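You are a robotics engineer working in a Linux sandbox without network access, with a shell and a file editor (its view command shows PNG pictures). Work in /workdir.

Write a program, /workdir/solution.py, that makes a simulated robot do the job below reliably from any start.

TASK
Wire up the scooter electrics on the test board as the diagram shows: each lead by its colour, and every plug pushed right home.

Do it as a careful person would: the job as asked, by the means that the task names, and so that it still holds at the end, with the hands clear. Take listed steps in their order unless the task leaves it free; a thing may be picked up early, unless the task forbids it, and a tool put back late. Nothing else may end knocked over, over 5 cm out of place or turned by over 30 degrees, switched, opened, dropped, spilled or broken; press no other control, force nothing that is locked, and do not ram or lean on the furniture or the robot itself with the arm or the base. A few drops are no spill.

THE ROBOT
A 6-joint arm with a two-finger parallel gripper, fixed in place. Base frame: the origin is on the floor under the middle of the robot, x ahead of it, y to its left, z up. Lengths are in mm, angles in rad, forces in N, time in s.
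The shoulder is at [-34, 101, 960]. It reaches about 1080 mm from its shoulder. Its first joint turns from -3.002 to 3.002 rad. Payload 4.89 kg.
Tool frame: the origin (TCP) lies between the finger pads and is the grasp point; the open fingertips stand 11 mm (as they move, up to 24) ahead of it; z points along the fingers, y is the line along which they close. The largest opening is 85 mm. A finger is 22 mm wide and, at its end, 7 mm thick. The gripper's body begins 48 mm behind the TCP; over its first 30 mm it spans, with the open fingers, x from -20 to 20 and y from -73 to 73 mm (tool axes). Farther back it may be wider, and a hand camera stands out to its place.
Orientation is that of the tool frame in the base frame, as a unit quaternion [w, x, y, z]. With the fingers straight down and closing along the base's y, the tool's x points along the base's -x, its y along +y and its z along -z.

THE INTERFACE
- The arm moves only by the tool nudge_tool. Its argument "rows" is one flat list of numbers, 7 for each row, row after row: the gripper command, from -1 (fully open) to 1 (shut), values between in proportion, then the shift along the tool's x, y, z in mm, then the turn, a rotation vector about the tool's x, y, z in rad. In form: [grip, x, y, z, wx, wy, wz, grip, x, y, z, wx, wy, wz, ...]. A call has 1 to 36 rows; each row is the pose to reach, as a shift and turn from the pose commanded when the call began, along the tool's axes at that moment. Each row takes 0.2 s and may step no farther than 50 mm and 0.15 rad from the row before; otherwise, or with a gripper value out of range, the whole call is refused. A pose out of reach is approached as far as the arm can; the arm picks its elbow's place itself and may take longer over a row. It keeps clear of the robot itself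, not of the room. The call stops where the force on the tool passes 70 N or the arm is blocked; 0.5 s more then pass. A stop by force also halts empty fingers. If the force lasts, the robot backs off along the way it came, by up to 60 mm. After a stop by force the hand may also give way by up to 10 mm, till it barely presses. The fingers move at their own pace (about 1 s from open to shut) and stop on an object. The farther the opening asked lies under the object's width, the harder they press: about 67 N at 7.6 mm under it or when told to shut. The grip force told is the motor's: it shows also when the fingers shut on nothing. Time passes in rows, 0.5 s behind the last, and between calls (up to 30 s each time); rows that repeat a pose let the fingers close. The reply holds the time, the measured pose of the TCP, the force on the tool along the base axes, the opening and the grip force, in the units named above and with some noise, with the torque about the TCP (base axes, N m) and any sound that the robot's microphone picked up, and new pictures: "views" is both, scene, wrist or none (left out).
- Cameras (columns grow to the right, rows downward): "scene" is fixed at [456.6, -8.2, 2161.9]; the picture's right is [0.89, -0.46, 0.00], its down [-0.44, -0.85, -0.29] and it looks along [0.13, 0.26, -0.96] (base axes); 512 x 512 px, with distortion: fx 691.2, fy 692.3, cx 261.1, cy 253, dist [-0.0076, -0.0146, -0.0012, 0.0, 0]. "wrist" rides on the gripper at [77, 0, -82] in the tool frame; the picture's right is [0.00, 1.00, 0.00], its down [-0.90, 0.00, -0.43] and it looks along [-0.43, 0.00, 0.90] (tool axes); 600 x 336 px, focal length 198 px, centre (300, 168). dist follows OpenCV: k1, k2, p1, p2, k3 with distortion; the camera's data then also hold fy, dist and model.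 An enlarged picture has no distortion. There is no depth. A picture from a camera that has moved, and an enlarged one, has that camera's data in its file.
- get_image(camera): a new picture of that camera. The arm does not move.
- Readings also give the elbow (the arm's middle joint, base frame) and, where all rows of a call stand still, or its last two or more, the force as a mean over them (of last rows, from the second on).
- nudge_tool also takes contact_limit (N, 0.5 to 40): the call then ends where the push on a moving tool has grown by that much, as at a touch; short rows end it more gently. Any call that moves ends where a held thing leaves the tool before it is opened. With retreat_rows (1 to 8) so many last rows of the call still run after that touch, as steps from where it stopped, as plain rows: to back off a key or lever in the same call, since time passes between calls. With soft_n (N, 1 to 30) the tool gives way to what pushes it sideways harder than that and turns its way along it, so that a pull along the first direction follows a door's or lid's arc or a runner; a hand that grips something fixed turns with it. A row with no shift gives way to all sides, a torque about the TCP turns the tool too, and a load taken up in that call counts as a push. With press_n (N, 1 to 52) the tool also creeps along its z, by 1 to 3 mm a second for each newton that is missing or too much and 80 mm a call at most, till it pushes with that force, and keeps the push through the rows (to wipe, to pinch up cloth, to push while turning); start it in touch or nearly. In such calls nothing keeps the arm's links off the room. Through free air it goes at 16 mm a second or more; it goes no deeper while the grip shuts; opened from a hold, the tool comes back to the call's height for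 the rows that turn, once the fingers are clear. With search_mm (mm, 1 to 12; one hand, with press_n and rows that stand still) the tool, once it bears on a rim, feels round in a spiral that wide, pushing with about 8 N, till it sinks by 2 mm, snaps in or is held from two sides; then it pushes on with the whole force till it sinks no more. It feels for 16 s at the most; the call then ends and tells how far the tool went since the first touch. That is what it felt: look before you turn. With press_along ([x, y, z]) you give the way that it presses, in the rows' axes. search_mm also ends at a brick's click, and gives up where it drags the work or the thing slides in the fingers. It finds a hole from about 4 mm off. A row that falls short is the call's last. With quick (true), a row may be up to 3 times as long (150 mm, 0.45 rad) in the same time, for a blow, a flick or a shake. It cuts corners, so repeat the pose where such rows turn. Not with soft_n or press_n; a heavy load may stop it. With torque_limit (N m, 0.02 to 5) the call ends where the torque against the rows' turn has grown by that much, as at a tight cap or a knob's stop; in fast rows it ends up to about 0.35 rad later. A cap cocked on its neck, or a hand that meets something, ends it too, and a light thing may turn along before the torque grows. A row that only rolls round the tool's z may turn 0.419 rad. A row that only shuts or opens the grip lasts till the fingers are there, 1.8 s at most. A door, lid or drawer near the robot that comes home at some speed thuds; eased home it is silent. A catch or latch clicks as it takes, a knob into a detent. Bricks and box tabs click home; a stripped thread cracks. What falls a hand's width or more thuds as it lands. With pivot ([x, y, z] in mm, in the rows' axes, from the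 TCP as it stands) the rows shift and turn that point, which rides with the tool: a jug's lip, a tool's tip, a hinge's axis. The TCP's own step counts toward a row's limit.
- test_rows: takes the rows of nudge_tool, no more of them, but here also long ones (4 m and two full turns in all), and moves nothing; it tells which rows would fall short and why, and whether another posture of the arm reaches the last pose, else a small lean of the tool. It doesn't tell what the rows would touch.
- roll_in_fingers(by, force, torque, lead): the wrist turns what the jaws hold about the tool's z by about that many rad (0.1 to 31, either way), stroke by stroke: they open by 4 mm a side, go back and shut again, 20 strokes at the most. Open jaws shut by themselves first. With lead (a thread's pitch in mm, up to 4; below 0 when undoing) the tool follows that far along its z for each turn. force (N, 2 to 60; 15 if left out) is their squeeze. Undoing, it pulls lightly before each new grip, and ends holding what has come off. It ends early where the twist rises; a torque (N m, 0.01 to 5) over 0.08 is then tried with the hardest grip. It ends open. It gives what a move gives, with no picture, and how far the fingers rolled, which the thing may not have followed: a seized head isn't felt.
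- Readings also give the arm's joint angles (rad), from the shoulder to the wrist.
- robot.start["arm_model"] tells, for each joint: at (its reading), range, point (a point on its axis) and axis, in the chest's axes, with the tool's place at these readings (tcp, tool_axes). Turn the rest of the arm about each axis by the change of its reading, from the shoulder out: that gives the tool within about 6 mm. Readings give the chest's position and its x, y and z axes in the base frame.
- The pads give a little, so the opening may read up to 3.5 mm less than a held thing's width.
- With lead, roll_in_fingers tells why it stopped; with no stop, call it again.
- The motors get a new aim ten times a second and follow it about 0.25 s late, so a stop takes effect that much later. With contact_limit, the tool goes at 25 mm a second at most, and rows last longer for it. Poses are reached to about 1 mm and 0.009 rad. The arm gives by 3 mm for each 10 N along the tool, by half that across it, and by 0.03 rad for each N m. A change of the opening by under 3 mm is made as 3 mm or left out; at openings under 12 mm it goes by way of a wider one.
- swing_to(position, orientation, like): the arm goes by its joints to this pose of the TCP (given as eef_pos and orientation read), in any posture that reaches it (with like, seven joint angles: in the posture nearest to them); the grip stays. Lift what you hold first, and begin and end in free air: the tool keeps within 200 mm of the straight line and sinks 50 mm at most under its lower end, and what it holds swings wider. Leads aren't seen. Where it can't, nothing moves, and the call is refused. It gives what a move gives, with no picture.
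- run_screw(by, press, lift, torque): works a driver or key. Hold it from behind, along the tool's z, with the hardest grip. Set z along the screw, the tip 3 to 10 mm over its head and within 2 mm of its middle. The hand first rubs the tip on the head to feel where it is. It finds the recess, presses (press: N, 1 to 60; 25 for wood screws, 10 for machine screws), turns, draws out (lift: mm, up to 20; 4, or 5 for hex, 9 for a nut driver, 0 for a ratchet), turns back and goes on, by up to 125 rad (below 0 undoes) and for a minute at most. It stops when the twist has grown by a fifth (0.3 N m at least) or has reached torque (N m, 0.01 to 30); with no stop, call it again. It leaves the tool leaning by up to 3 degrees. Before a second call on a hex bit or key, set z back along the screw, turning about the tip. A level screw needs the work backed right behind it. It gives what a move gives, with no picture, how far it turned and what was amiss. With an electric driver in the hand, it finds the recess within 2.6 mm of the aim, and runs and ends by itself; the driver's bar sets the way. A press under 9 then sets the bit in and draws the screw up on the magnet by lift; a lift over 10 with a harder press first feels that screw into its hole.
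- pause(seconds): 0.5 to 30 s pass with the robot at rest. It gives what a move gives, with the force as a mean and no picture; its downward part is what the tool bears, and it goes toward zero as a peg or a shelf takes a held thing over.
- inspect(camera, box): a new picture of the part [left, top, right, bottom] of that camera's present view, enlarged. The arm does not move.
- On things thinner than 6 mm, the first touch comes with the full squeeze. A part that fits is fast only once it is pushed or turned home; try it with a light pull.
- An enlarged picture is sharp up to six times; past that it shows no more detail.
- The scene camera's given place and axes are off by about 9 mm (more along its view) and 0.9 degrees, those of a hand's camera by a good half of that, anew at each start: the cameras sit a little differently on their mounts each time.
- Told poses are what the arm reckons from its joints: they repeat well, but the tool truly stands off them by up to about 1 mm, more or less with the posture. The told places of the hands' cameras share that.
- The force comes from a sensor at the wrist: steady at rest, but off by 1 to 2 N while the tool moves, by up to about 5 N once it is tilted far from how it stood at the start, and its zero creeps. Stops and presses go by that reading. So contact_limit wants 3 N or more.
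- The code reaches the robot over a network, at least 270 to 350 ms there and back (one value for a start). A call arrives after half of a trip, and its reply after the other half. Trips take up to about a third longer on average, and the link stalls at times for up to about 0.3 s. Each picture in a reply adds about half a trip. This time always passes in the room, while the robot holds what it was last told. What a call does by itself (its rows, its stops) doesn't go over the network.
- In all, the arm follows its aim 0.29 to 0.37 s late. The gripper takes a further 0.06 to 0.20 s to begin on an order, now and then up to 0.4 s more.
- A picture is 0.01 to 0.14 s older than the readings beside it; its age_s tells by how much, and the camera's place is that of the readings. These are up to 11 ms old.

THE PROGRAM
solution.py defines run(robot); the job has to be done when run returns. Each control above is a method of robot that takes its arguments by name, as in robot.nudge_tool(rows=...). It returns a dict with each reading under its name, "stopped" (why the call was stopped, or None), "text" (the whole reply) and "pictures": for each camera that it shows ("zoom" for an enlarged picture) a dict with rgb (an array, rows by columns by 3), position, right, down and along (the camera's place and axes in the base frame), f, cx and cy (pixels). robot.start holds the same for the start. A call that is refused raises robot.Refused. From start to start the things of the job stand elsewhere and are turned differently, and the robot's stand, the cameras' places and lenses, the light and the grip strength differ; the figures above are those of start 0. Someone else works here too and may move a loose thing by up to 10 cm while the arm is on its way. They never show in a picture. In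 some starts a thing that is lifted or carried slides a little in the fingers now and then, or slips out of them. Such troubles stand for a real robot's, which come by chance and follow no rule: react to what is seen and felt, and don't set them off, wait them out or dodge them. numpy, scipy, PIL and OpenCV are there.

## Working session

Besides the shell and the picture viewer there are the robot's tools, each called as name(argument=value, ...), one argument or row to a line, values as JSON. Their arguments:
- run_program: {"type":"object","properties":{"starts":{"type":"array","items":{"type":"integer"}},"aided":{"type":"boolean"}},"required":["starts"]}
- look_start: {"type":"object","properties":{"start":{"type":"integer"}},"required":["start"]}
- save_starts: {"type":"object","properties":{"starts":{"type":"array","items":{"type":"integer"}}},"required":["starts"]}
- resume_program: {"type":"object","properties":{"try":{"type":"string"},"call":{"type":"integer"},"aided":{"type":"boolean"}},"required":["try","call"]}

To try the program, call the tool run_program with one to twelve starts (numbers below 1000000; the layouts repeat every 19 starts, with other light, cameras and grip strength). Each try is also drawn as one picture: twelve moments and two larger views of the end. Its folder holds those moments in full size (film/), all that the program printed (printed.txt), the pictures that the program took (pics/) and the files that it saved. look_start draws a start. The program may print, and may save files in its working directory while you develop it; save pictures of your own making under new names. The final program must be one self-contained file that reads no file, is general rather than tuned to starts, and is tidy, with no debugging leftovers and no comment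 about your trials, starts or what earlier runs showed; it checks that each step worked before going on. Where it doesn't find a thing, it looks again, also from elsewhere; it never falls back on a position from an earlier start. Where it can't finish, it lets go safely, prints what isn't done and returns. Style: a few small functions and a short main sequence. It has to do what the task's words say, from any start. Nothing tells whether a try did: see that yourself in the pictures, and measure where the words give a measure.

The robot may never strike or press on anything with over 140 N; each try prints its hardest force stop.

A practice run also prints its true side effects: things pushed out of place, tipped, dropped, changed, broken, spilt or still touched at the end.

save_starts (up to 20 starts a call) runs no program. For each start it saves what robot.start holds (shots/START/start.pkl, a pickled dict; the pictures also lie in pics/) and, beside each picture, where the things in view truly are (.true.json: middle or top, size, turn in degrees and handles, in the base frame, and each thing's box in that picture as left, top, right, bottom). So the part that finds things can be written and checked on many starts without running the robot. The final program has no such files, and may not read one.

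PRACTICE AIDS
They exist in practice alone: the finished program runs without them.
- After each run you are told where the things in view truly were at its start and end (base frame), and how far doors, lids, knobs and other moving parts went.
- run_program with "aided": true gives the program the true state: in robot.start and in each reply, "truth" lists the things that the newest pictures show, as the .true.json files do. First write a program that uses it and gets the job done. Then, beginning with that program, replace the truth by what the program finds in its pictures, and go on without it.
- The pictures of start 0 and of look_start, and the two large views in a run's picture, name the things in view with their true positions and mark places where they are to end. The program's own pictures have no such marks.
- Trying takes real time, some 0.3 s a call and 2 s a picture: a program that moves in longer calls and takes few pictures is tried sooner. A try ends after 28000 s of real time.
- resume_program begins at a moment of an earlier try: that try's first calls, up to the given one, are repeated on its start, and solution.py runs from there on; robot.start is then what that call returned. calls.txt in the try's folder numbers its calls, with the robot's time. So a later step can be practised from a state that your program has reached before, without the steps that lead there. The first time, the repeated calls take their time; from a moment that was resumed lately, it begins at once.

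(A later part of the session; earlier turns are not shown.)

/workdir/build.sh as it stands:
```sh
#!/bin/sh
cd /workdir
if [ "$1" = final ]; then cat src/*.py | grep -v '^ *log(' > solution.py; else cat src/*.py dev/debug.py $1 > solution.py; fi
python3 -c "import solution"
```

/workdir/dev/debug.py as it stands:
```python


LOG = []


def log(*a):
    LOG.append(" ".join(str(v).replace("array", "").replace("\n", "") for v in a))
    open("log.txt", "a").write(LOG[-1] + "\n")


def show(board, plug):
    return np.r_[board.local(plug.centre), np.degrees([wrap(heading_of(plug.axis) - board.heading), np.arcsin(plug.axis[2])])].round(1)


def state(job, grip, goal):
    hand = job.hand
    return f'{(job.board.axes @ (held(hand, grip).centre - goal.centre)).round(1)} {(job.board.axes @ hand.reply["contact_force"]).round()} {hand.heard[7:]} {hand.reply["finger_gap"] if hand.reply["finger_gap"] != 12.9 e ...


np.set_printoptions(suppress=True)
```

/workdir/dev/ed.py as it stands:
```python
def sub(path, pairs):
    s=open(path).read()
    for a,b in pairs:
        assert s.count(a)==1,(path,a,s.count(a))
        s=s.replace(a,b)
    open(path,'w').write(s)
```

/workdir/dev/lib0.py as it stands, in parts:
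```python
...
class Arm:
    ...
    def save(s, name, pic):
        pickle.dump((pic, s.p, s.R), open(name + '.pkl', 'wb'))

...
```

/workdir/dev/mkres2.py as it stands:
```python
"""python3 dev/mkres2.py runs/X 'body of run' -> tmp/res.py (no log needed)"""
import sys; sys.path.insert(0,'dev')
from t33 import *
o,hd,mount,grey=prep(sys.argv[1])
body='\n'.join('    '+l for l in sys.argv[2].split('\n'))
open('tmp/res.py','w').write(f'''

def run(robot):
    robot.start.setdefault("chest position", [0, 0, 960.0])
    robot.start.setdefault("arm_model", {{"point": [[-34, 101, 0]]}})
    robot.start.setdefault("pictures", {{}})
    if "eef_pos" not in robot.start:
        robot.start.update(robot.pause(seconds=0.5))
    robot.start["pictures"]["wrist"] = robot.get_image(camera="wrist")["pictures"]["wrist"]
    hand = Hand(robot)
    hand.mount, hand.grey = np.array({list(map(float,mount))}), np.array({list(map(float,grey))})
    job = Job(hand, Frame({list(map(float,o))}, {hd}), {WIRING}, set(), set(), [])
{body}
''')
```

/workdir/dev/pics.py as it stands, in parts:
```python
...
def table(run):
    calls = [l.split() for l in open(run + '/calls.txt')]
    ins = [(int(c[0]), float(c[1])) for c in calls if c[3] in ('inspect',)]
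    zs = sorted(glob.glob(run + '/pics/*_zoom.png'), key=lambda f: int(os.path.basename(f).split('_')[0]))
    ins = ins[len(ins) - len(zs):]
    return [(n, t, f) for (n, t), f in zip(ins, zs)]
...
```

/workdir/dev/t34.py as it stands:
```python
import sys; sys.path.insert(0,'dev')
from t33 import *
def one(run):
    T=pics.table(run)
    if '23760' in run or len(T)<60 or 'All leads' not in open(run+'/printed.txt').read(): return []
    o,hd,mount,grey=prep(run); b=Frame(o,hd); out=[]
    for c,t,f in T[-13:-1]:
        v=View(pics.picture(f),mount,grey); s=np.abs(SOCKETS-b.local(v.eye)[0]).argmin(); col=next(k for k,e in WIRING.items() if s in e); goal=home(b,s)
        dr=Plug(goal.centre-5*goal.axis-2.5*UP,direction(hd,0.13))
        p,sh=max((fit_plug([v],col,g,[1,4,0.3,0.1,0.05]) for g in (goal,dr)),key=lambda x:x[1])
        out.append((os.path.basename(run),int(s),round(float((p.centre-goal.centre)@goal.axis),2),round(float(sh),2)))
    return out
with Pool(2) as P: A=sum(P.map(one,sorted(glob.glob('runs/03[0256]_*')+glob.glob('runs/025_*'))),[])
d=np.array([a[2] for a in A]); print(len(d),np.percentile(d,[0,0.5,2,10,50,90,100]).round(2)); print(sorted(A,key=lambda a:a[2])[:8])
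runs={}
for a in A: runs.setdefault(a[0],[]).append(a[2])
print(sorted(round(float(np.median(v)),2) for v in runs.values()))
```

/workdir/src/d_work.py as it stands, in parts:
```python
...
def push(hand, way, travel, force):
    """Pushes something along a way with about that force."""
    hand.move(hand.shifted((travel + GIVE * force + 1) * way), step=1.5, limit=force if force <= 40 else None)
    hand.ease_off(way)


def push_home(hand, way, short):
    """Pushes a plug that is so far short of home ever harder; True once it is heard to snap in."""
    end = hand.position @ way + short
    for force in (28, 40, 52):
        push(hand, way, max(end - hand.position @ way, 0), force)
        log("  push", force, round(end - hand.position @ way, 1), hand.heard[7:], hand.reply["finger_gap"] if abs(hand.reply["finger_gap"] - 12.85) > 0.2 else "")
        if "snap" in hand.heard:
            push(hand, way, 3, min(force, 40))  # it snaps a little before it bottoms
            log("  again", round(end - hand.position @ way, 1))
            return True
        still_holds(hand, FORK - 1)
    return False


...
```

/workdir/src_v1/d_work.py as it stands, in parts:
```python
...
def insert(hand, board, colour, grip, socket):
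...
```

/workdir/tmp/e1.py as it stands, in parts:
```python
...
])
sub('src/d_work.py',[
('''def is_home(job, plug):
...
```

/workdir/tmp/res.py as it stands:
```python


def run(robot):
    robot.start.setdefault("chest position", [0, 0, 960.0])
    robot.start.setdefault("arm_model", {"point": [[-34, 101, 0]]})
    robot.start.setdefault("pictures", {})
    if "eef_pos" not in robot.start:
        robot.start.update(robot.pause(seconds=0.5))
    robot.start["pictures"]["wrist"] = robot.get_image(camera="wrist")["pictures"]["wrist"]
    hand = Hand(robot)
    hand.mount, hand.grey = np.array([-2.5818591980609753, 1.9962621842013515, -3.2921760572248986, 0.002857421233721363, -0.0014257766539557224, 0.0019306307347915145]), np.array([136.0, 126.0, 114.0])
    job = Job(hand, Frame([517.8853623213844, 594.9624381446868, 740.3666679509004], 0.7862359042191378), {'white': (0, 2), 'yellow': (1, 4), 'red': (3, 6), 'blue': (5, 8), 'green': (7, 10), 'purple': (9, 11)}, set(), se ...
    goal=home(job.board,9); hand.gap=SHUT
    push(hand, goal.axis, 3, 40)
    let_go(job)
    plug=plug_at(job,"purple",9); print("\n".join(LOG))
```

resume_program(
  try="032_start44472",
  call=215,
)

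```text
start 44472: the program ran to its end; ended at 499 s after 6 calls; force stops 0; side effects: none; picture: runs/045_start44472/film.png
truly, at the start (base frame, mm): yellow lead middle [323.0, 438.0, 743.0]; yellow plug middle [329.0, 537.0, 746.0], turned -25.0 degrees; yellow plug middle [395.0, 507.0, 746.0], turned -25.0 degrees; red lead middle [443.0, 404.0, 743.0]; red plug middle [482.0, 495.0, 746.0], turned -45.0 degrees; red plug middle [533.0, 444.0, 746.0], turned -45.0 degrees; white lead middle [516.0, 294.0, 743.0]; white plug middle [556.0, 384.0, 746.0], turned -46.0 degrees; white plug middle [607.0, 332.0, 746.0], turned -46.0 degrees; purple lead middle [591.0, 187.0, 743.0]; purple plug middle [638.0, 274.0, 746.0], turned -50.0 degrees; purple plug middle [685.0, 219.0, 746.0], turned -50.0 degrees; blue lead middle [673.0, 94.0, 743.0]; blue plug middle [710.0, 186.0, 746.0], turned -43.0 degrees; blue plug middle [762.0, 137.0, 746.0], turned -43.0 degrees; green lead middle [741.0, -24.0, 743.0]
truly, at the end (base frame, mm): yellow lead middle [484.0, 430.0, 767.0]; yellow plug middle [468.0, 553.0, 782.0], turned -45.0 degrees; yellow plug middle [606.0, 416.0, 782.0], turned -45.0 degrees; red lead middle [584.0, 329.0, 764.0]; red plug middle [571.0, 451.0, 782.0], turned -45.0 degrees; red plug middle [705.0, 317.0, 782.0], turned -45.0 degrees; white lead middle [516.0, 294.0, 743.0]; white plug middle [556.0, 384.0, 747.0], turned -45.0 degrees; white plug middle [607.0, 332.0, 746.0], turned -46.0 degrees; purple lead middle [808.0, 97.0, 765.0]; purple plug middle [812.0, 211.0, 782.0], turned -45.0 degrees; purple plug middle [921.0, 101.0, 782.0], turned -45.0 degrees; blue lead middle [654.0, 259.0, 766.0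]; blue plug middle [642.0, 380.0, 782.0], turned -44.0 degrees; blue plug middle [776.0, 246.0, 782.0], turned -45.0 degrees; green lead middle [748.0, 162.0, 766.0]
    stop stopped in row 11: the force on the tool changed by as much as was asked; the commanded pose now lies on the row's line, as far along as the tool got
 socket 11 [ 0.2 -0.2 -0.1] [ 0.2 -0.5] 1.0
```

```bash
cd /workdir && python3 dev/mkres2.py runs/036_start123502 'goal=home(job.board,9); hand.gap=SHUT
push(hand, goal.axis, 3, 40)
let_go(job)
plug=plug_at(job,"purple",9); print("\n".join(LOG))' && ./build.sh tmp/res.py
```

```text
(no output)
```

resume_program(
  try="036_start123502",
  call=199,
)

```text
start 123502: the program ran to its end; ended at 469 s after 7 calls; force stops 0; side effects: none; picture: runs/046_start123502/film.png
truly, at the start (base frame, mm): yellow lead middle [446.0, 381.0, 743.0]; yellow plug middle [423.0, 477.0, 746.0], turned -8.0 degrees; yellow plug middle [494.0, 467.0, 746.0], turned -8.0 degrees; red lead middle [540.0, 371.0, 743.0]; red plug middle [577.0, 463.0, 746.0], turned -43.0 degrees; red plug middle [629.0, 414.0, 746.0], turned -43.0 degrees; white lead middle [623.0, 234.0, 743.0]; white plug middle [652.0, 329.0, 746.0], turned -38.0 degrees; white plug middle [708.0, 285.0, 746.0], turned -38.0 degrees; purple lead middle [703.0, 142.0, 743.0]; purple plug middle [746.0, 230.0, 746.0], turned -47.0 degrees; purple plug middle [795.0, 177.0, 746.0], turned -47.0 degrees; blue lead middle [796.0, 68.0, 743.0]; blue plug middle [827.0, 161.0, 746.0], turned -39.0 degrees; blue plug middle [883.0, 116.0, 746.0], turned -39.0 degrees; green lead middle [910.0, -40.0, 743.0]
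truly, at the end (base frame, mm): yellow lead middle [591.0, 395.0, 767.0]; yellow plug middle [575.0, 518.0, 782.0], turned -45.0 degrees; yellow plug middle [713.0, 380.0, 782.0], turned -45.0 degrees; red lead middle [690.0, 294.0, 765.0]; red plug middle [677.0, 416.0, 782.0], turned -45.0 degrees; red plug middle [812.0, 281.0, 782.0], turned -45.0 degrees; white lead middle [623.0, 234.0, 743.0]; white plug middle [652.0, 329.0, 747.0], turned -37.0 degrees; white plug middle [708.0, 285.0, 746.0], turned -38.0 degrees; purple lead middle [864.0, 55.0, 754.0]; purple plug middle [918.0, 175.0, 782.0], turned -45.0 degrees; purple plug middle [956.0, -40.0, 747.0], turned -115.0 degrees; blue lead middle [760.0, 223.0, 767.0]; blue plug middle [748.0, 345.0, 782.0], turned -44.0 degrees; blue plug middle [882.0, 211.0, 782.0], turned -45.0 degrees; green lead middle [854.0, 126.0, 766.0]
 socket 9 [ 0.1 -0.1 -0.2] [ 0.  -0.2] 1.0
```

```bash
cd /workdir && python3 - <<'E'
import sys; sys.path.insert(0,'dev')
from ed import sub
sub('src/d_work.py',[('push(hand, way, 3, min(force, 40))  # it snaps a little before it bottoms','push(hand, way, 3, 40)  # a plug snaps in a little before it bottoms')])
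E
./build.sh final && awk 'length>120' solution.py; diff tmp/final_d.py solution.py; cp solution.py tmp/final_e.py; python3 -c "
print([(s,s%19) for s in (130001,141113,152225,163337,174449,185561,196673,207785,218897,230009,241121,252233)])"
```

```text
30c30
< PIN_STARTED, PLUG_PLAY = 8.7, 1.5  # short of home by less, its pin is in the hole; by less still, it is home
---
> PIN_STARTED, NEARLY_HOME, RIGHT_HOME = 8.7, 3.0, 0.9  # the most that it falls short of home at each stage
40c40
< OPEN, AJAR, NARROW, SHUT = 85.0, 25.0, 17.0, 0.0
---
> OPEN, AJAR, NARROW, FORK, SHUT = 85.0, 25.0, 17.0, 7.0, 0.0
705,706c705,707
< def is_home(job, plug):
<     return plug is not None and job.board.local(plug.centre)[1] > -PLUG_FACE - PLUG_PLAY
---
> def shortfall(job, plug):
>     """How far a plug that stands in a socket is short of home."""
>     return np.inf if plug is None else -PLUG_FACE - job.board.local(plug.centre)[1]
802a804,809
> def push(hand, way, travel, force):
>     """Pushes something along a way with about that force."""
>     hand.move(hand.shifted((travel + GIVE * force + 1) * way), step=1.5, limit=force if force <= 40 else None)
>     hand.ease_off(way)
> 
> 
807,810c814
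<         hand.move(hand.shifted((max(short, 0) + GIVE * force + 1) * way), step=1.5,
<                   limit=force if force <= 40 else None)
<         hand.ease_off(way)
<         short = end - hand.position @ way
---
>         push(hand, way, max(end - hand.position @ way, 0), force)
811a816
>             push(hand, way, 3, 40)  # a plug snaps in a little before it bottoms
813c818
<         still_holds(hand)
---
>         still_holds(hand, FORK - 1)
820c825
<     if hand.gap == SHUT:
---
>     if hand.gap < NARROW:
845a851,861
> def push_shoulder(job, plug, socket):
>     """Pushes a plug home with the fingers behind its shoulder, where it cannot slide in them."""
>     hand, way = job.hand, direction(job.board.heading)
>     neck = Plug(plug.centre - (PLUG_FACE + FINGER_HALF_WIDTH) * way, way)
>     come_down(job, grip_pose(neck, lean_for(job, neck, socket) or LEAN), AJAR)
>     hand.grip(FORK)
>     hand.heard = ""
>     push_home(hand, way, shortfall(job, plug) + 2)
>     let_go(job)
> 
> 
847c863
<     """Counts a socket as done if its plug is home, and takes out a plug that is not; False if it is empty."""
---
>     """Gets a plug that stands in a socket right home, or else takes it out; False if there is none."""
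849c865,868
<     if is_home(job, plug):
---
>     if shortfall(job, plug) < NEARLY_HOME:
>         push_shoulder(job, plug, socket)
>         plug = plug_at(job, colour, socket)
>     if shortfall(job, plug) < RIGHT_HOME:
869c888
<         raise Failed("the plug was not heard to snap in")
---
>         raise Failed("the plug did not snap in while it was held")
977c996
<         if not is_home(job, plug_at(job, colours[socket], socket)):
---
>         if shortfall(job, plug_at(job, colours[socket], socket)) >= RIGHT_HOME:
[(130001, 3), (141113, 0), (152225, 16), (163337, 13), (174449, 10), (185561, 7), (196673, 4), (207785, 1), (218897, 17), (230009, 14), (241121, 11), (252233, 8)]
```

run_program(
  starts=[130001,141113,152225,163337,174449,185561,196673,207785,218897,230009,241121,252233],
)

```text
start 130001: the program ran to its end; ended at 694 s after 311 calls; force stops 0; side effects: none; picture: runs/047_start130001/film.png
truly, at the start (base frame, mm): yellow lead middle [251.0, 320.0, 743.0]; yellow plug middle [332.0, 376.0, 746.0], turned -77.0 degrees; yellow plug middle [349.0, 306.0, 746.0], turned -77.0 degrees; red lead middle [417.0, 230.0, 743.0]; red plug middle [439.0, 326.0, 746.0], turned -35.0 degrees; red plug middle [499.0, 286.0, 746.0], turned -35.0 degrees; white lead middle [502.0, 97.0, 743.0]; white plug middle [552.0, 182.0, 746.0], turned -52.0 degrees; white plug middle [597.0, 125.0, 746.0], turned -52.0 degrees; purple lead middle [608.0, 39.0, 743.0]; purple plug middle [656.0, 125.0, 746.0], turned -51.0 degrees; purple plug middle [702.0, 69.0, 746.0], turned -51.0 degrees; blue lead middle [697.0, -113.0, 743.0]; blue plug middle [726.0, -19.0, 746.0], turned -38.0 degrees; blue plug middle [782.0, -64.0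, 746.0], turned -38.0 degrees; green lead middle [788.0, -199.0, 743.0]
truly, at the end (base frame, mm): yellow lead middle [520.0, 253.0, 767.0]; yellow plug middle [504.0, 377.0, 781.0], turned -46.0 degrees; yellow plug middle [642.0, 239.0, 782.0], turned -45.0 degrees; red lead middle [619.0, 152.0, 766.0]; red plug middle [607.0, 274.0, 782.0], turned -45.0 degrees; red plug middle [741.0, 140.0, 782.0], turned -45.0 degrees; white lead middle [427.0, 334.0, 764.0]; white plug middle [437.0, 444.0, 781.0], turned -46.0 degrees; white plug middle [539.0, 341.0, 782.0], turned -45.0 degrees; purple lead middle [842.0, -80.0, 767.0]; purple plug middle [847.0, 34.0, 782.0], turned -45.0 degrees; purple plug middle [956.0, -76.0, 782.0], turned -45.0 degrees; blue lead middle [689.0, 82.0, 768.0]; blue plug middle [677.0, 203.0, 782.0], turned -44.0 degrees; blue plug middle [812.0, 69.0, 782.0], turned -45.0 degrees; green lead middle [783.0, -15.0, 766.0]
All leads are plugged in.

start 141113: the program ran to its end; ended at 701 s after 334 calls; force stops 0; side effects: none; picture: runs/047_start141113/film.png
truly, at the start (base frame, mm): yellow lead middle [345.0, 398.0, 741.0]; yellow plug middle [383.0, 488.0, 746.0], turned -44.0 degrees; yellow plug middle [434.0, 438.0, 746.0], turned -44.0 degrees; red lead middle [425.0, 445.0, 743.0]; red plug middle [462.0, 541.0, 746.0], turned -62.0 degrees; red plug middle [496.0, 478.0, 746.0], turned -62.0 degrees; white lead middle [492.0, 375.0, 743.0]; white plug middle [566.0, 440.0, 746.0], turned -70.0 degrees; white plug middle [591.0, 372.0, 746.0], turned -70.0 degrees; purple lead middle [630.0, 226.0, 744.0]; purple plug middle [662.0, 320.0, 746.0], turned -40.0 degrees; purple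 plug middle [717.0, 274.0, 747.0], turned -40.0 degrees; blue lead middle [682.0, 181.0, 743.0]; blue plug middle [754.0, 249.0, 746.0], turned -67.0 degrees; blue plug middle [781.0, 182.0, 746.0], turned -68.0 degrees; green lead middle [853.0, -8.0, 743.0]
truly, at the end (base frame, mm): yellow lead middle [520.0, 466.0, 766.0]; yellow plug middle [504.0, 589.0, 782.0], turned -45.0 degrees; yellow plug middle [642.0, 451.0, 782.0], turned -46.0 degrees; red lead middle [628.0, 362.0, 761.0]; red plug middle [607.0, 486.0, 782.0], turned -45.0 degrees; red plug middle [741.0, 352.0, 782.0], turned -46.0 degrees; white lead middle [428.0, 544.0, 764.0]; white plug middle [437.0, 656.0, 782.0], turned -45.0 degrees; white plug middle [539.0, 553.0, 781.0], turned -45.0 degrees; purple lead middle [843.0, 131.0, 770.0]; purple plug middle [956.0, 136.0, 782.0], turned 136.0 degrees; purple plug middle [847.0, 246.0, 782.0], turned 135.0 degrees; blue lead middle [690.0, 294.0, 764.0]; blue plug middle [677.0, 415.0, 782.0], turned -44.0 degrees; blue plug middle [811.0, 281.0, 782.0], turned -45.0 degrees; green lead middle [783.0, 197.0, 765.0]
All leads are plugged in.

start 152225: the program ran to its end; ended at 689 s after 315 calls; force stops 0; side effects: none; picture: runs/047_start152225/film.png
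truly, at the start (base frame, mm): yellow lead middle [304.0, 411.0, 743.0]; yellow plug middle [299.0, 509.0, 746.0], turned -18.0 degrees; yellow plug middle [367.0, 486.0, 746.0], turned -18.0 degrees; red lead middle [390.0, 345.0, 743.0]; red plug middle [427.0, 437.0, 746.0], turned -44.0 degrees; red plug middle [479.0, 387.0, 746.0], turned -44.0 degrees; white lead middle [545.0, 213.0, 743.0]; white plug middle [577.0, 306.0, 746.0], turned -40.0 degrees; white plug middle [632.0, 260.0, 746.0], turned -40.0 degrees; purple lead middle [600.0, 222.0, 744.0]; purple plug middle [639.0, 312.0, 746.0], turned -45.0 degrees; purple plug middle [691.0, 261.0, 746.0], turned -45.0 degrees; blue lead middle [705.0, 115.0, 743.0]; blue plug middle [707.0, 214.0, 746.0], turned -23.0 degrees; blue plug middle [774.0, 186.0, 746.0], turned -23.0 degrees; green lead middle [744.0, 38.0, 743.0]
truly, at the end (base frame, mm): yellow lead middle [485.0, 430.0, 767.0]; yellow plug middle [469.0, 554.0, 782.0], turned -45.0 degrees; yellow plug middle [606.0, 416.0, 782.0], turned -45.0 degrees; red lead middle [583.0, 329.0, 763.0]; red plug middle [571.0, 451.0, 781.0], turned -45.0 degrees; red plug middle [705.0, 316.0, 781.0], turned -46.0 degrees; white lead middle [393.0, 509.0, 765.0]; white plug middle [401.0, 621.0, 782.0], turned -45.0 degrees; white plug middle [504.0, 518.0, 782.0], turned -45.0 degrees; purple lead middle [808.0, 97.0, 766.0]; purple plug middle [812.0, 211.0, 782.0], turned -45.0 degrees; purple plug middle [921.0, 101.0, 782.0], turned -45.0 degrees; blue lead middle [654.0, 259.0, 766.0]; blue plug middle [642.0, 380.0, 782.0], turned -44.0 degrees; blue plug middle [776.0, 246.0, 782.0], turned -45.0 degrees; green lead middle [747.0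, 162.0, 767.0]
All leads are plugged in.

start 163337: the program ran to its end; ended at 750 s after 339 calls; force stops 0; side effects: none; picture: runs/047_start163337/film.png
truly, at the start (base frame, mm): yellow lead middle [328.0, 513.0, 743.0]; yellow plug middle [369.0, 603.0, 746.0], turned -46.0 degrees; yellow plug middle [418.0, 550.0, 747.0], turned -45.0 degrees; red lead middle [418.0, 527.0, 743.0]; red plug middle [499.0, 583.0, 746.0], turned -77.0 degrees; red plug middle [516.0, 513.0, 746.0], turned -77.0 degrees; white lead middle [544.0, 363.0, 743.0]; white plug middle [575.0, 457.0, 746.0], turned -39.0 degrees; white plug middle [630.0, 411.0, 746.0], turned -39.0 degrees; purple lead middle [660.0, 314.0, 743.0]; purple plug middle [730.0, 383.0, 746.0], turned -67.0 degrees; purple plug middle [758.0, 317.0, 746.0], turned -67.0 degrees; blue lead middle [714.0, 119.0, 742.0]; blue plug middle [687.0, 213.0, 747.0], turned 2.0 degrees; blue plug middle [721.0, 206.0, 747.0], turned 17.0 degrees; green lead middle [801.0, 96.0, 743.0]
truly, at the end (base frame, mm): yellow lead middle [555.0, 501.0, 767.0]; yellow plug middle [539.0, 624.0, 782.0], turned -45.0 degrees; yellow plug middle [677.0, 486.0, 782.0], turned -45.0 degrees; red lead middle [654.0, 401.0, 763.0]; red plug middle [642.0, 522.0, 782.0], turned -45.0 degrees; red plug middle [776.0, 388.0, 782.0], turned -45.0 degrees; white lead middle [464.0, 580.0, 765.0]; white plug middle [472.0, 691.0, 782.0], turned -45.0 degrees; white plug middle [575.0, 589.0, 782.0], turned -45.0 degrees; purple lead middle [878.0, 167.0, 767.0]; purple plug middle [882.0, 281.0, 782.0], turned -45.0 degrees; purple plug middle [992.0, 172.0, 782.0], turned -45.0 degrees;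 blue lead middle [725.0, 330.0, 766.0]; blue plug middle [713.0, 451.0, 782.0], turned -45.0 degrees; blue plug middle [847.0, 317.0, 782.0], turned -45.0 degrees; green lead middle [818.0, 233.0, 767.0]
Setback with the white lead: it slipped out of the fingers.
Setback with the white lead: the fingers cannot get at the plug.
All leads are plugged in.

start 174449: the program ran to its end; ended at 698 s after 306 calls; force stops 0; side effects: none; picture: runs/047_start174449/film.png
truly, at the start (base frame, mm): yellow lead middle [157.0, 441.0, 743.0]; yellow plug middle [176.0, 538.0, 746.0], turned -33.0 degrees; yellow plug middle [236.0, 499.0, 746.0], turned -33.0 degrees; red lead middle [284.0, 274.0, 743.0]; red plug middle [352.0, 346.0, 746.0], turned -65.0 degrees; red plug middle [382.0, 281.0, 746.0], turned -65.0 degrees; white lead middle [378.0, 305.0, 743.0]; white plug middle [423.0, 394.0, 746.0], turned -48.0 degrees; white plug middle [471.0, 340.0, 746.0], turned -48.0 degrees; purple lead middle [488.0, 187.0, 743.0]; purple plug middle [501.0, 284.0, 746.0], turned -29.0 degrees; purple plug middle [564.0, 249.0, 746.0], turned -29.0 degrees; blue lead middle [497.0, 94.0, 743.0]; blue plug middle [575.0, 153.0, 746.0], turned -74.0 degrees; blue plug middle [595.0, 84.0, 746.0], turned -74.0 degrees; green lead middle [726.0, -84.0, 743.0]
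truly, at the end (base frame, mm): yellow lead middle [378.0, 395.0, 767.0]; yellow plug middle [362.0, 518.0, 782.0], turned -45.0 degrees; yellow plug middle [500.0, 380.0, 782.0], turned -45.0 degrees; red lead middle [478.0, 294.0, 764.0]; red plug middle [465.0, 416.0, 782.0], turned -45.0 degrees; red plug middle [599.0, 281.0, 782.0], turned -46.0 degrees; white lead middle [287.0, 474.0, 766.0]; white plug middle [295.0, 585.0, 782.0], turned -45.0 degrees; white plug middle [398.0, 483.0, 782.0], turned -45.0 degrees; purple lead middle [701.0, 62.0, 766.0]; purple plug middle [705.0, 175.0, 782.0], turned -45.0 degrees; purple plug middle [815.0, 66.0, 782.0], turned -45.0 degrees; blue lead middle [548.0, 224.0, 767.0]; blue plug middle [536.0, 345.0, 782.0], turned -45.0 degrees; blue plug middle [670.0, 211.0, 782.0], turned -45.0 degrees; green lead middle [641.0, 127.0, 766.0]
All leads are plugged in.

start 185561: the program ran to its end; ended at 660 s after 309 calls; force stops 0; side effects: none; picture: runs/047_start185561/film.png
truly, at the start (base frame, mm): yellow lead middle [275.0, 519.0, 743.0]; yellow plug middle [304.0, 613.0, 746.0], turned -39.0 degrees; yellow plug middle [360.0, 568.0, 746.0], turned -39.0 degrees; red lead middle [307.0, 407.0, 743.0]; red plug middle [379.0, 474.0, 746.0], turned -69.0 degrees; red plug middle [405.0, 407.0, 746.0], turned -69.0 degrees; white lead middle [459.0, 327.0, 743.0]; white plug middle [496.0, 419.0, 746.0], turned -43.0 degrees; white plug middle [548.0, 370.0, 746.0], turned -43.0 degrees; purple lead middle [545.0, 226.0, 743.0]; purple plug middle [579.0, 319.0, 746.0], turned -41.0 degrees; purple plug middle [633.0, 271.0, 746.0], turned -41.0 degrees; blue lead middle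 [602.0, 107.0, 743.0]; blue plug middle [624.0, 203.0, 746.0], turned -34.0 degrees; blue plug middle [683.0, 163.0, 746.0], turned -34.0 degrees; green lead middle [770.0, 46.0, 743.0]
truly, at the end (base frame, mm): yellow lead middle [449.0, 465.0, 767.0]; yellow plug middle [433.0, 589.0, 782.0], turned -45.0 degrees; yellow plug middle [571.0, 451.0, 782.0], turned -45.0 degrees; red lead middle [548.0, 364.0, 764.0]; red plug middle [536.0, 486.0, 782.0], turned -45.0 degrees; red plug middle [670.0, 352.0, 781.0], turned -46.0 degrees; white lead middle [358.0, 545.0, 765.0]; white plug middle [366.0, 656.0, 782.0], turned -45.0 degrees; white plug middle [468.0, 554.0, 782.0], turned -45.0 degrees; purple lead middle [771.0, 133.0, 768.0]; purple plug middle [776.0, 246.0, 782.0], turned -45.0 degrees; purple plug middle [886.0, 136.0, 782.0], turned -45.0 degrees; blue lead middle [619.0, 294.0, 767.0]; blue plug middle [606.0, 416.0, 782.0], turned -45.0 degrees; blue plug middle [741.0, 281.0, 782.0], turned -45.0 degrees; green lead middle [712.0, 197.0, 768.0]
All leads are plugged in.

start 196673: the program ran to its end; ended at 677 s after 314 calls; force stops 0; side effects: none; picture: runs/047_start196673/film.png
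truly, at the start (base frame, mm): yellow lead middle [416.0, 409.0, 743.0]; yellow plug middle [430.0, 506.0, 746.0], turned -29.0 degrees; yellow plug middle [492.0, 471.0, 746.0], turned -29.0 degrees; red lead middle [523.0, 375.0, 743.0]; red plug middle [564.0, 465.0, 746.0], turned -46.0 degrees; red plug middle [614.0, 413.0, 746.0], turned -46.0 degrees; white lead middle [611.0, 260.0, 743.0]; white plug middle [659.0, 346.0, 746.0], turned -50.0 degrees; white plug middle [705.0, 291.0, 746.0], turned -50.0 degrees; purple lead middle [715.0, 166.0, 743.0]; purple plug middle [750.0, 258.0, 746.0], turned -42.0 degrees; purple plug middle [803.0, 210.0, 746.0], turned -42.0 degrees; blue lead middle [651.0, 114.0, 742.0]; blue plug middle [724.0, 179.0, 747.0], turned -69.0 degrees; blue plug middle [749.0, 113.0, 746.0], turned -69.0 degrees; green lead middle [874.0, 12.0, 743.0]
truly, at the end (base frame, mm): yellow lead middle [590.0, 395.0, 767.0]; yellow plug middle [575.0, 518.0, 782.0], turned -45.0 degrees; yellow plug middle [712.0, 380.0, 782.0], turned -45.0 degrees; red lead middle [690.0, 294.0, 764.0]; red plug middle [677.0, 416.0, 782.0], turned -45.0 degrees; red plug middle [811.0, 281.0, 782.0], turned -45.0 degrees; white lead middle [499.0, 474.0, 765.0]; white plug middle [507.0, 585.0, 782.0], turned -45.0 degrees; white plug middle [610.0, 483.0, 782.0], turned -45.0 degrees; purple lead middle [913.0, 61.0, 766.0]; purple plug middle [918.0, 175.0, 782.0], turned -45.0 degrees; purple plug middle [1027.0, 66.0, 782.0], turned -45.0 degrees; blue lead middle [760.0, 224.0, 766.0]; blue plug middle [748.0, 345.0, 782.0], turned -44.0 degrees; blue plug middle [882.0, 211.0, 781.0], turned -45.0 degrees; green lead middle [854.0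, 127.0, 765.0]
All leads are plugged in.

start 207785: the program ran to its end; ended at 703 s after 312 calls; force stops 0; side effects: none; picture: runs/047_start207785/film.png
truly, at the start (base frame, mm): yellow lead middle [347.0, 301.0, 743.0]; yellow plug middle [406.0, 380.0, 746.0], turned -58.0 degrees; yellow plug middle [444.0, 319.0, 746.0], turned -58.0 degrees; red lead middle [513.0, 255.0, 743.0]; red plug middle [533.0, 352.0, 746.0], turned -33.0 degrees; red plug middle [593.0, 313.0, 746.0], turned -33.0 degrees; white lead middle [571.0, 175.0, 743.0]; white plug middle [631.0, 253.0, 746.0], turned -59.0 degrees; white plug middle [669.0, 191.0, 746.0], turned -59.0 degrees; purple lead middle [686.0, 50.0, 743.0]; purple plug middle [708.0, 146.0, 746.0], turned -35.0 degrees; purple plug middle [768.0, 105.0, 746.0], turned -35.0 degrees; blue lead middle [782.0, -51.0, 743.0]; blue plug middle [808.0, 44.0, 746.0], turned -36.0 degrees; blue plug middle [866.0, 1.0, 746.0], turned -36.0 degrees; green lead middle [866.0, -129.0, 743.0]
truly, at the end (base frame, mm): yellow lead middle [555.0, 288.0, 767.0]; yellow plug middle [539.0, 412.0, 782.0], turned -45.0 degrees; yellow plug middle [677.0, 274.0, 782.0], turned -45.0 degrees; red lead middle [655.0, 188.0, 765.0]; red plug middle [642.0, 309.0, 782.0], turned -45.0 degrees; red plug middle [776.0, 175.0, 782.0], turned -45.0 degrees; white lead middle [464.0, 368.0, 765.0]; white plug middle [472.0, 479.0, 782.0], turned -45.0 degrees; white plug middle [575.0, 377.0, 782.0], turned -45.0 degrees; purple lead middle [878.0, -45.0, 767.0]; purple plug middle [882.0, 69.0, 782.0], turned -45.0 degrees; purple plug middle [992.0, -41.0, 782.0], turned -45.0 degrees;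 blue lead middle [725.0, 117.0, 767.0]; blue plug middle [713.0, 238.0, 782.0], turned -44.0 degrees; blue plug middle [847.0, 104.0, 782.0], turned -46.0 degrees; green lead middle [818.0, 20.0, 768.0]
All leads are plugged in.

start 218897: the program ran to its end; ended at 676 s after 311 calls; force stops 0; side effects: none; picture: runs/047_start218897/film.png
truly, at the start (base frame, mm): yellow lead middle [349.0, 476.0, 743.0]; yellow plug middle [353.0, 574.0, 746.0], turned -24.0 degrees; yellow plug middle [418.0, 545.0, 746.0], turned -24.0 degrees; red lead middle [442.0, 342.0, 743.0]; red plug middle [468.0, 438.0, 746.0], turned -37.0 degrees; red plug middle [525.0, 395.0, 746.0], turned -37.0 degrees; white lead middle [523.0, 298.0, 743.0]; white plug middle [579.0, 380.0, 746.0], turned -56.0 degrees; white plug middle [619.0, 320.0, 746.0], turned -56.0 degrees; purple lead middle [659.0, 233.0, 743.0]; purple plug middle [712.0, 315.0, 746.0], turned -55.0 degrees; purple plug middle [754.0, 256.0, 746.0], turned -55.0 degrees; blue lead middle [778.0, 95.0, 743.0]; blue plug middle [818.0, 185.0, 746.0], turned -45.0 degrees; blue plug middle [869.0, 134.0, 746.0], turned -45.0 degrees; green lead middle [823.0, -51.0, 743.0]
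truly, at the end (base frame, mm): yellow lead middle [555.0, 430.0, 766.0]; yellow plug middle [539.0, 553.0, 782.0], turned -45.0 degrees; yellow plug middle [677.0, 416.0, 782.0], turned -45.0 degrees; red lead middle [655.0, 329.0, 765.0]; red plug middle [642.0, 451.0, 782.0], turned -45.0 degrees; red plug middle [776.0, 317.0, 782.0], turned -45.0 degrees; white lead middle [467.0, 508.0, 762.0]; white plug middle [472.0, 621.0, 782.0], turned -45.0 degrees; white plug middle [575.0, 518.0, 781.0], turned -45.0 degrees; purple lead middle [878.0, 97.0, 767.0]; purple plug middle [882.0, 210.0, 782.0], turned -45.0 degrees; purple plug middle [992.0, 101.0, 782.0], turned -45.0 degrees; blue lead middle [725.0, 259.0, 767.0]; blue plug middle [713.0, 380.0, 782.0], turned -45.0 degrees; blue plug middle [847.0, 246.0, 782.0], turned -45.0 degrees; green lead middle [818.0, 162.0, 766.0]
All leads are plugged in.

start 230009: the program ran to its end; ended at 704 s after 316 calls; force stops 0; side effects: none; picture: runs/047_start230009/film.png
truly, at the start (base frame, mm): yellow lead middle [325.0, 430.0, 743.0]; yellow plug middle [335.0, 528.0, 746.0], turned -27.0 degrees; yellow plug middle [399.0, 495.0, 746.0], turned -27.0 degrees; red lead middle [407.0, 316.0, 743.0]; red plug middle [422.0, 413.0, 746.0], turned -30.0 degrees; red plug middle [484.0, 377.0, 746.0], turned -30.0 degrees; white lead middle [499.0, 175.0, 743.0]; white plug middle [499.0, 274.0, 746.0], turned -21.0 degrees; white plug middle [566.0, 248.0, 746.0], turned -21.0 degrees; purple lead middle [577.0, 134.0, 743.0]; purple plug middle [639.0, 211.0, 746.0], turned -61.0 degrees; purple plug middle [674.0, 148.0, 746.0], turned -61.0 degrees; blue lead middle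 [695.0, 31.0, 743.0]; blue plug middle [712.0, 127.0, 746.0], turned -31.0 degrees; blue plug middle [774.0, 90.0, 746.0], turned -31.0 degrees; green lead middle [738.0, -94.0, 743.0]
truly, at the end (base frame, mm): yellow lead middle [485.0, 359.0, 767.0]; yellow plug middle [469.0, 483.0, 782.0], turned -45.0 degrees; yellow plug middle [606.0, 345.0, 782.0], turned -45.0 degrees; red lead middle [584.0, 258.0, 764.0]; red plug middle [571.0, 380.0, 782.0], turned -45.0 degrees; red plug middle [705.0, 246.0, 782.0], turned -45.0 degrees; white lead middle [393.0, 438.0, 765.0]; white plug middle [401.0, 550.0, 782.0], turned -45.0 degrees; white plug middle [504.0, 448.0, 782.0], turned -45.0 degrees; purple lead middle [807.0, 26.0, 765.0]; purple plug middle [812.0, 140.0, 782.0], turned -45.0 degrees; purple plug middle [921.0, 30.0, 782.0], turned -45.0 degrees; blue lead middle [654.0, 188.0, 767.0]; blue plug middle [642.0, 310.0, 782.0], turned -45.0 degrees; blue plug middle [776.0, 175.0, 782.0], turned -45.0 degrees; green lead middle [747.0, 91.0, 767.0]
All leads are plugged in.

start 241121: the program ran to its end; ended at 706 s after 317 calls; force stops 0; side effects: none; picture: runs/047_start241121/film.png
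truly, at the start (base frame, mm): yellow lead middle [279.0, 485.0, 743.0]; yellow plug middle [330.0, 569.0, 746.0], turned -53.0 degrees; yellow plug middle [374.0, 512.0, 746.0], turned -53.0 degrees; red lead middle [411.0, 242.0, 743.0]; red plug middle [395.0, 340.0, 746.0], turned -12.0 degrees; red plug middle [465.0, 325.0, 746.0], turned -12.0 degrees; white lead middle [518.0, 181.0, 743.0]; white plug middle [506.0, 279.0, 746.0], turned -14.0 degrees; white plug middle [576.0, 261.0, 746.0], turned -14.0 degrees; purple lead middle [626.0, 129.0, 743.0]; purple plug middle [648.0, 225.0, 746.0], turned -34.0 degrees; purple plug middle [707.0, 185.0, 746.0], turned -34.0 degrees; blue lead middle [710.0, 29.0, 743.0]; blue plug middle [740.0, 123.0, 746.0], turned -39.0 degrees; blue plug middle [796.0, 77.0, 746.0], turned -39.0 degrees; green lead middle [817.0, -61.0, 743.0]
truly, at the end (base frame, mm): yellow lead middle [484.0, 359.0, 766.0]; yellow plug middle [469.0, 483.0, 782.0], turned -45.0 degrees; yellow plug middle [606.0, 345.0, 782.0], turned -46.0 degrees; red lead middle [584.0, 259.0, 764.0]; red plug middle [571.0, 380.0, 782.0], turned -45.0 degrees; red plug middle [705.0, 246.0, 782.0], turned -46.0 degrees; white lead middle [393.0, 438.0, 765.0]; white plug middle [401.0, 550.0, 782.0], turned -45.0 degrees; white plug middle [504.0, 447.0, 782.0], turned -45.0 degrees; purple lead middle [806.0, 30.0, 763.0]; purple plug middle [811.0, 140.0, 781.0], turned -45.0 degrees; purple plug middle [921.0, 30.0, 782.0], turned -45.0 degrees; blue lead middle [654.0, 189.0, 766.0]; blue plug middle [642.0, 310.0, 782.0], turned -45.0 degrees; blue plug middle [776.0, 175.0, 782.0], turned -45.0 degrees; green lead middle [748.0, 91.0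, 765.0]
All leads are plugged in.

start 252233: the program ran to its end; ended at 667 s after 314 calls; force stops 0; side effects: none; picture: runs/047_start252233/film.png
truly, at the start (base frame, mm): yellow lead middle [403.0, 422.0, 743.0]; yellow plug middle [440.0, 513.0, 746.0], turned -44.0 degrees; yellow plug middle [492.0, 463.0, 746.0], turned -44.0 degrees; red lead middle [456.0, 337.0, 743.0]; red plug middle [521.0, 411.0, 746.0], turned -62.0 degrees; red plug middle [554.0, 348.0, 746.0], turned -62.0 degrees; white lead middle [557.0, 278.0, 743.0]; white plug middle [637.0, 336.0, 746.0], turned -75.0 degrees; white plug middle [655.0, 267.0, 746.0], turned -75.0 degrees; purple lead middle [759.0, 147.0, 743.0]; purple plug middle [752.0, 245.0, 746.0], turned -17.0 degrees; purple plug middle [821.0, 223.0, 746.0], turned -17.0 degrees; blue lead middle [639.0, 113.0, 742.0]; blue plug middle [704.0, 187.0, 746.0], turned -62.0 degrees; blue plug middle [737.0, 124.0, 747.0], turned -63.0 degrees; green lead middle [854.0, 10.0, 743.0]
truly, at the end (base frame, mm): yellow lead middle [590.0, 395.0, 767.0]; yellow plug middle [575.0, 518.0, 782.0], turned -45.0 degrees; yellow plug middle [712.0, 380.0, 782.0], turned -45.0 degrees; red lead middle [690.0, 294.0, 764.0]; red plug middle [677.0, 416.0, 781.0], turned -45.0 degrees; red plug middle [811.0, 281.0, 782.0], turned -46.0 degrees; white lead middle [499.0, 474.0, 765.0]; white plug middle [507.0, 585.0, 782.0], turned -45.0 degrees; white plug middle [610.0, 483.0, 782.0], turned -45.0 degrees; purple lead middle [913.0, 61.0, 767.0]; purple plug middle [918.0, 175.0, 782.0], turned -45.0 degrees; purple plug middle [1027.0, 66.0, 782.0], turned -44.0 degrees; blue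 lead middle [759.0, 224.0, 768.0]; blue plug middle [748.0, 345.0, 782.0], turned -45.0 degrees; blue plug middle [882.0, 211.0, 782.0], turned -45.0 degrees; green lead middle [854.0, 126.0, 767.0]
All leads are plugged in.
```

```bash
cd /workdir && sed "s#glob.glob('runs/03\[0256\]_\*')+glob.glob('runs/025_\*')#glob.glob('runs/047_*')#" dev/t34.py > dev/t35.py && python3 dev/t35.py && python3 - <<'E'
import sys; sys.path.insert(0,'dev')
import glob, pics
from PIL import Image
runs=sorted(glob.glob('runs/047_*'))
W,H=110,150
M=Image.new('RGB',(12*W,len(runs)*H))
for r,run in enumerate(runs):
    T=pics.table(run)
    for k,(c,t,f) in enumerate(T[-13:-1]):
        im=Image.open(f if f.endswith('.png') else f+'.png').convert('RGB')
        M.paste(im.crop((300-73,60,300+73,260)).resize((W,H)),(k*W,r*H))
M.save('tmp/m.png'); print(M.size)
E
cmp solution.py tmp/final_e.py && echo final
```

```text
144 [-0.62 -0.51 -0.38 -0.09  0.24  0.58  1.19]
[('047_start141113', 10, -0.62, 0.71), ('047_start152225', 6, -0.47, 1.0), ('047_start196673', 10, -0.43, 0.79), ('047_start196673', 11, -0.37, 1.0), ('047_start218897', 2, -0.23, 0.97), ('047_start130001', 10, -0.21, 0.71), ('047_start241121', 10, -0.2, 0.68), ('047_start174449', 2, -0.19, 1.0)]
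[-0.02, 0.11, 0.12, 0.15, 0.24, 0.27, 0.27, 0.3, 0.31, 0.35, 0.38, 0.55]
(1320, 1800)
final
```

View /workdir/tmp/m.png

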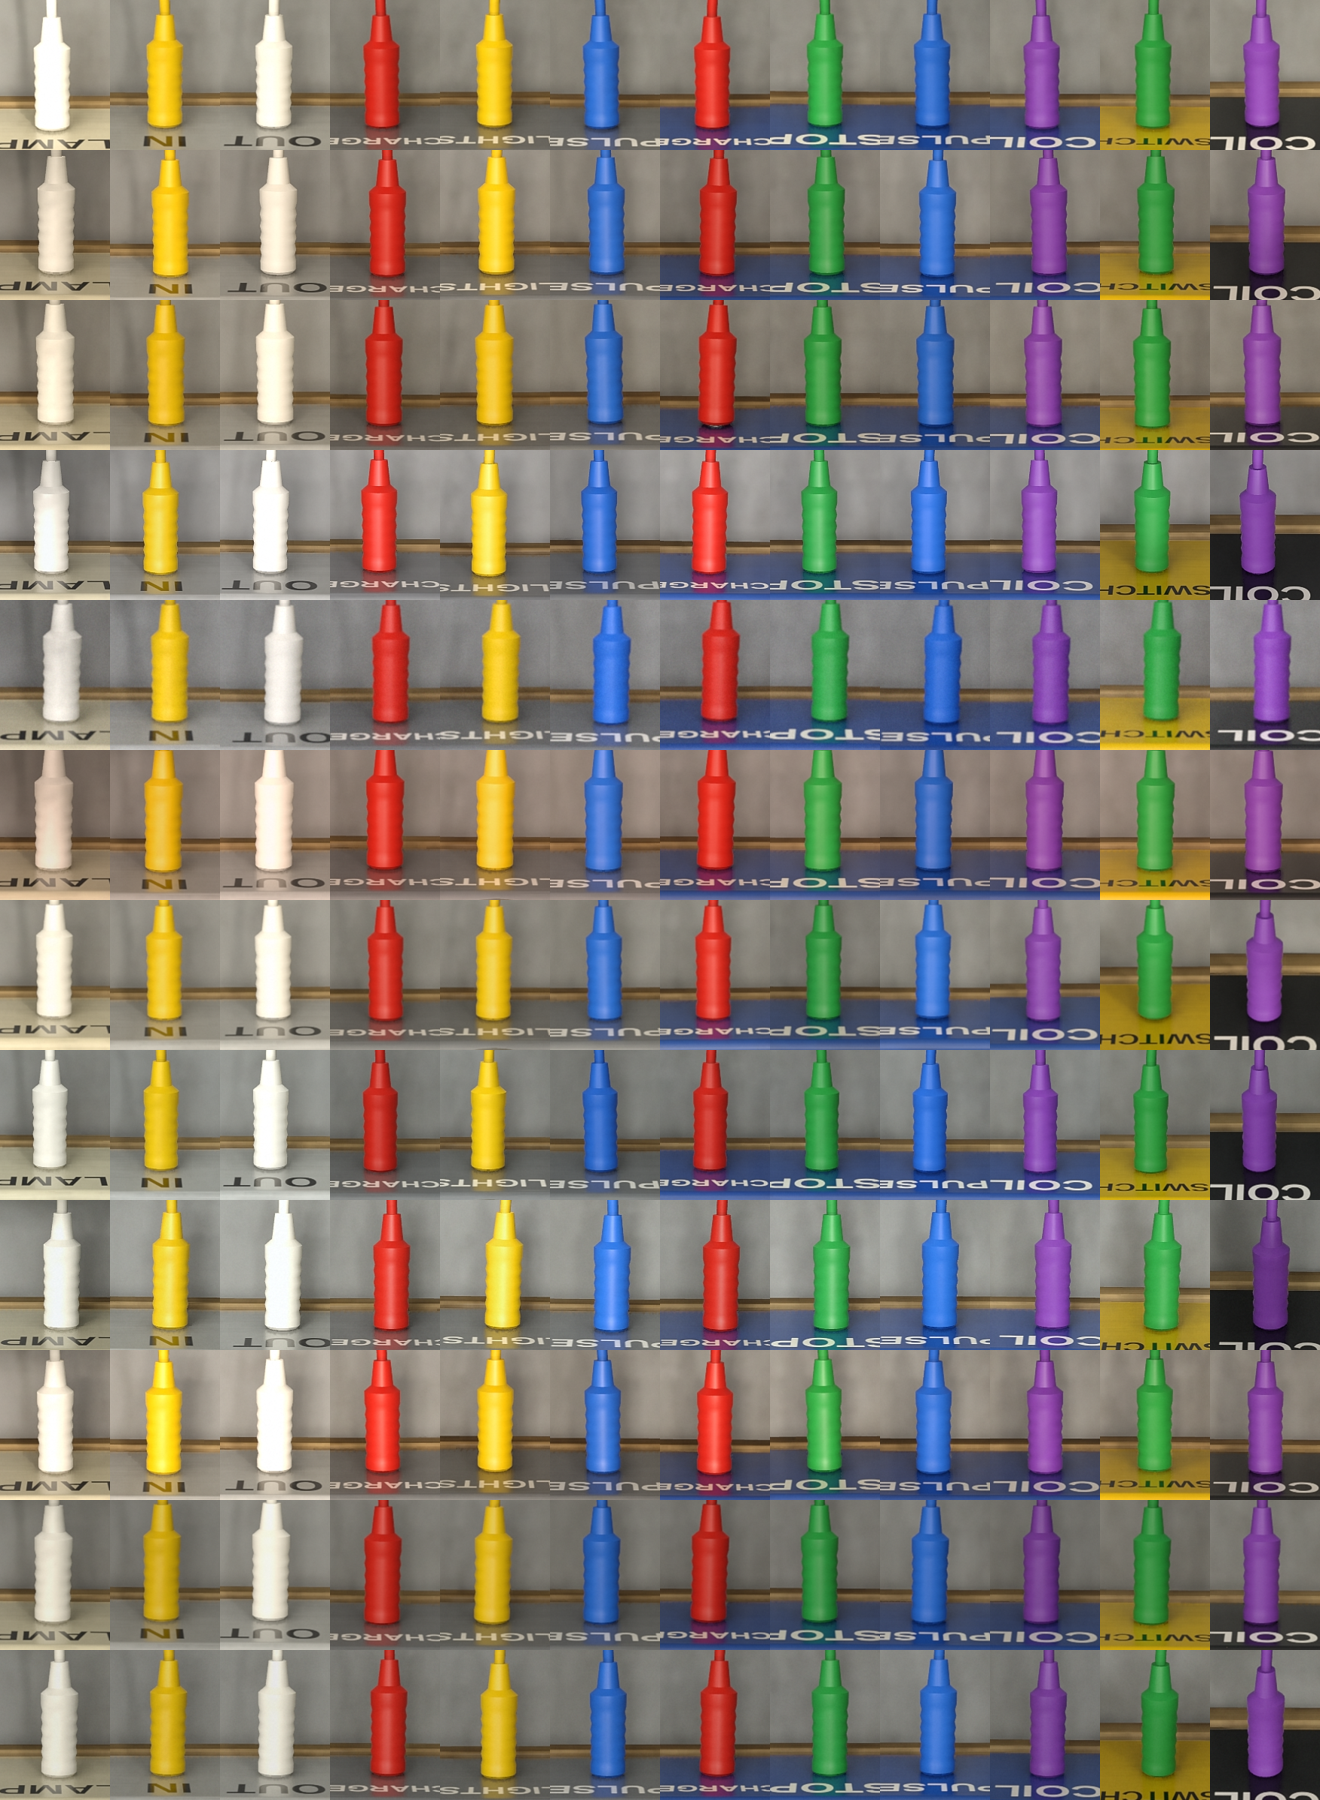

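View /workdir/runs/047_start141113/film.png

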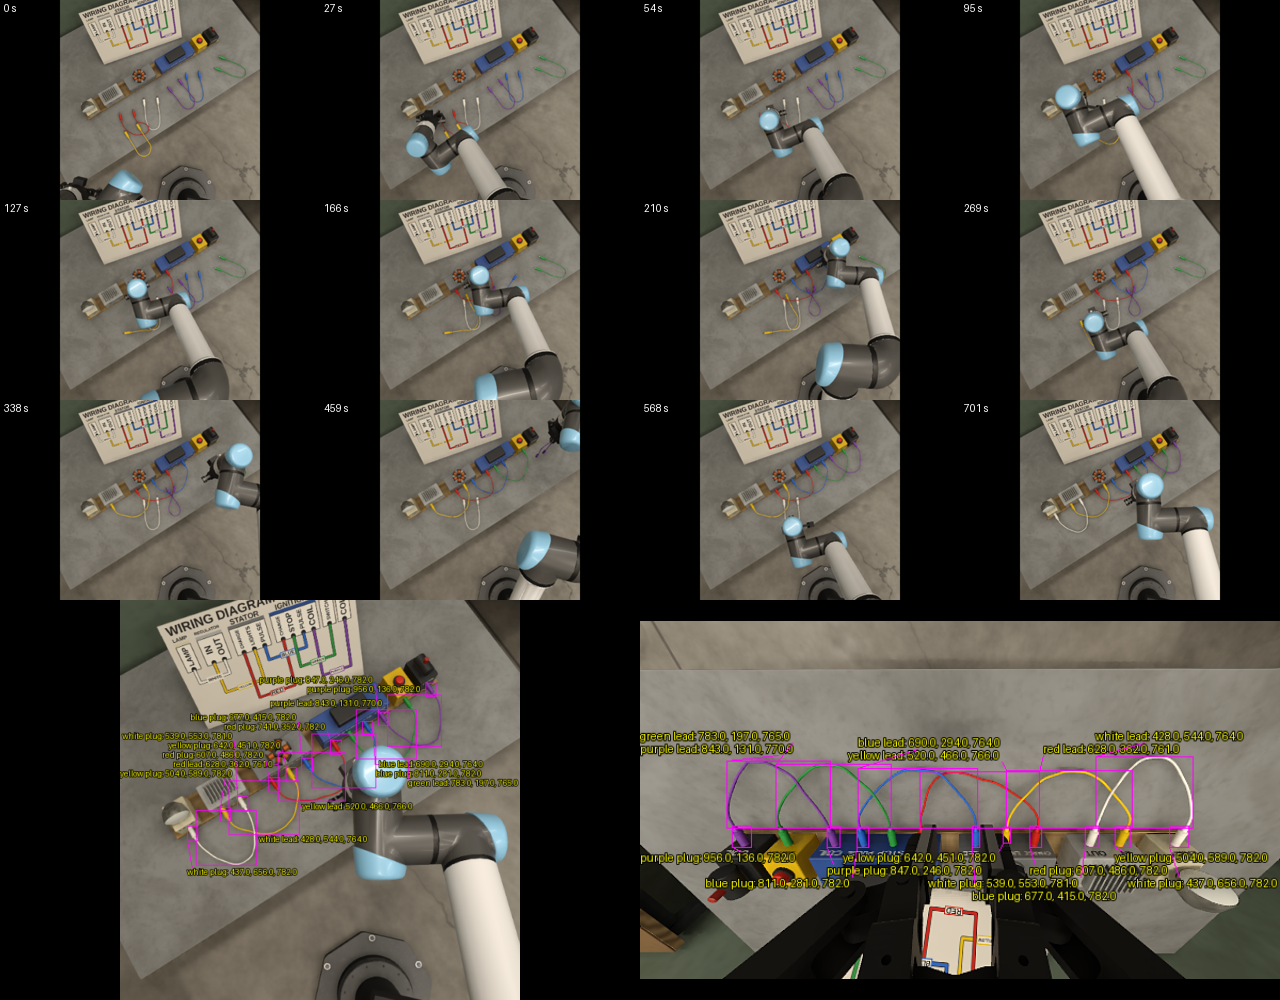

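```bash
cd /workdir && python3 -c "
import random; random.seed(7)
print([(19*random.randrange(14000,52000)+l) for l in (2,5,6,9,12,15,18,0,13,1,10,6)])"; python3 -m pyflakes solution.py 2>&1 | head; grep -n "log(\|open(\|import " solution.py
```

```text
[669220, 453839, 757631, 326125, 356205, 933276, 383210, 721335, 338232, 897846, 533340, 312689]
python3.13: No module named pyflakes
7:from collections import namedtuple
8:from itertools import combinations
10:import cv2
11:import numpy as np
12:from scipy import ndimage
13:from scipy.optimize import least_squares
14:from scipy.spatial.transform import Rotation
283:    image = np.log(cv2.GaussianBlur(view.picture["rgb"].mean(2, dtype=np.float32), (0, 0), 0.5) + 15)
284:    face = view.sample(image, grid, outside=np.log(15))
```

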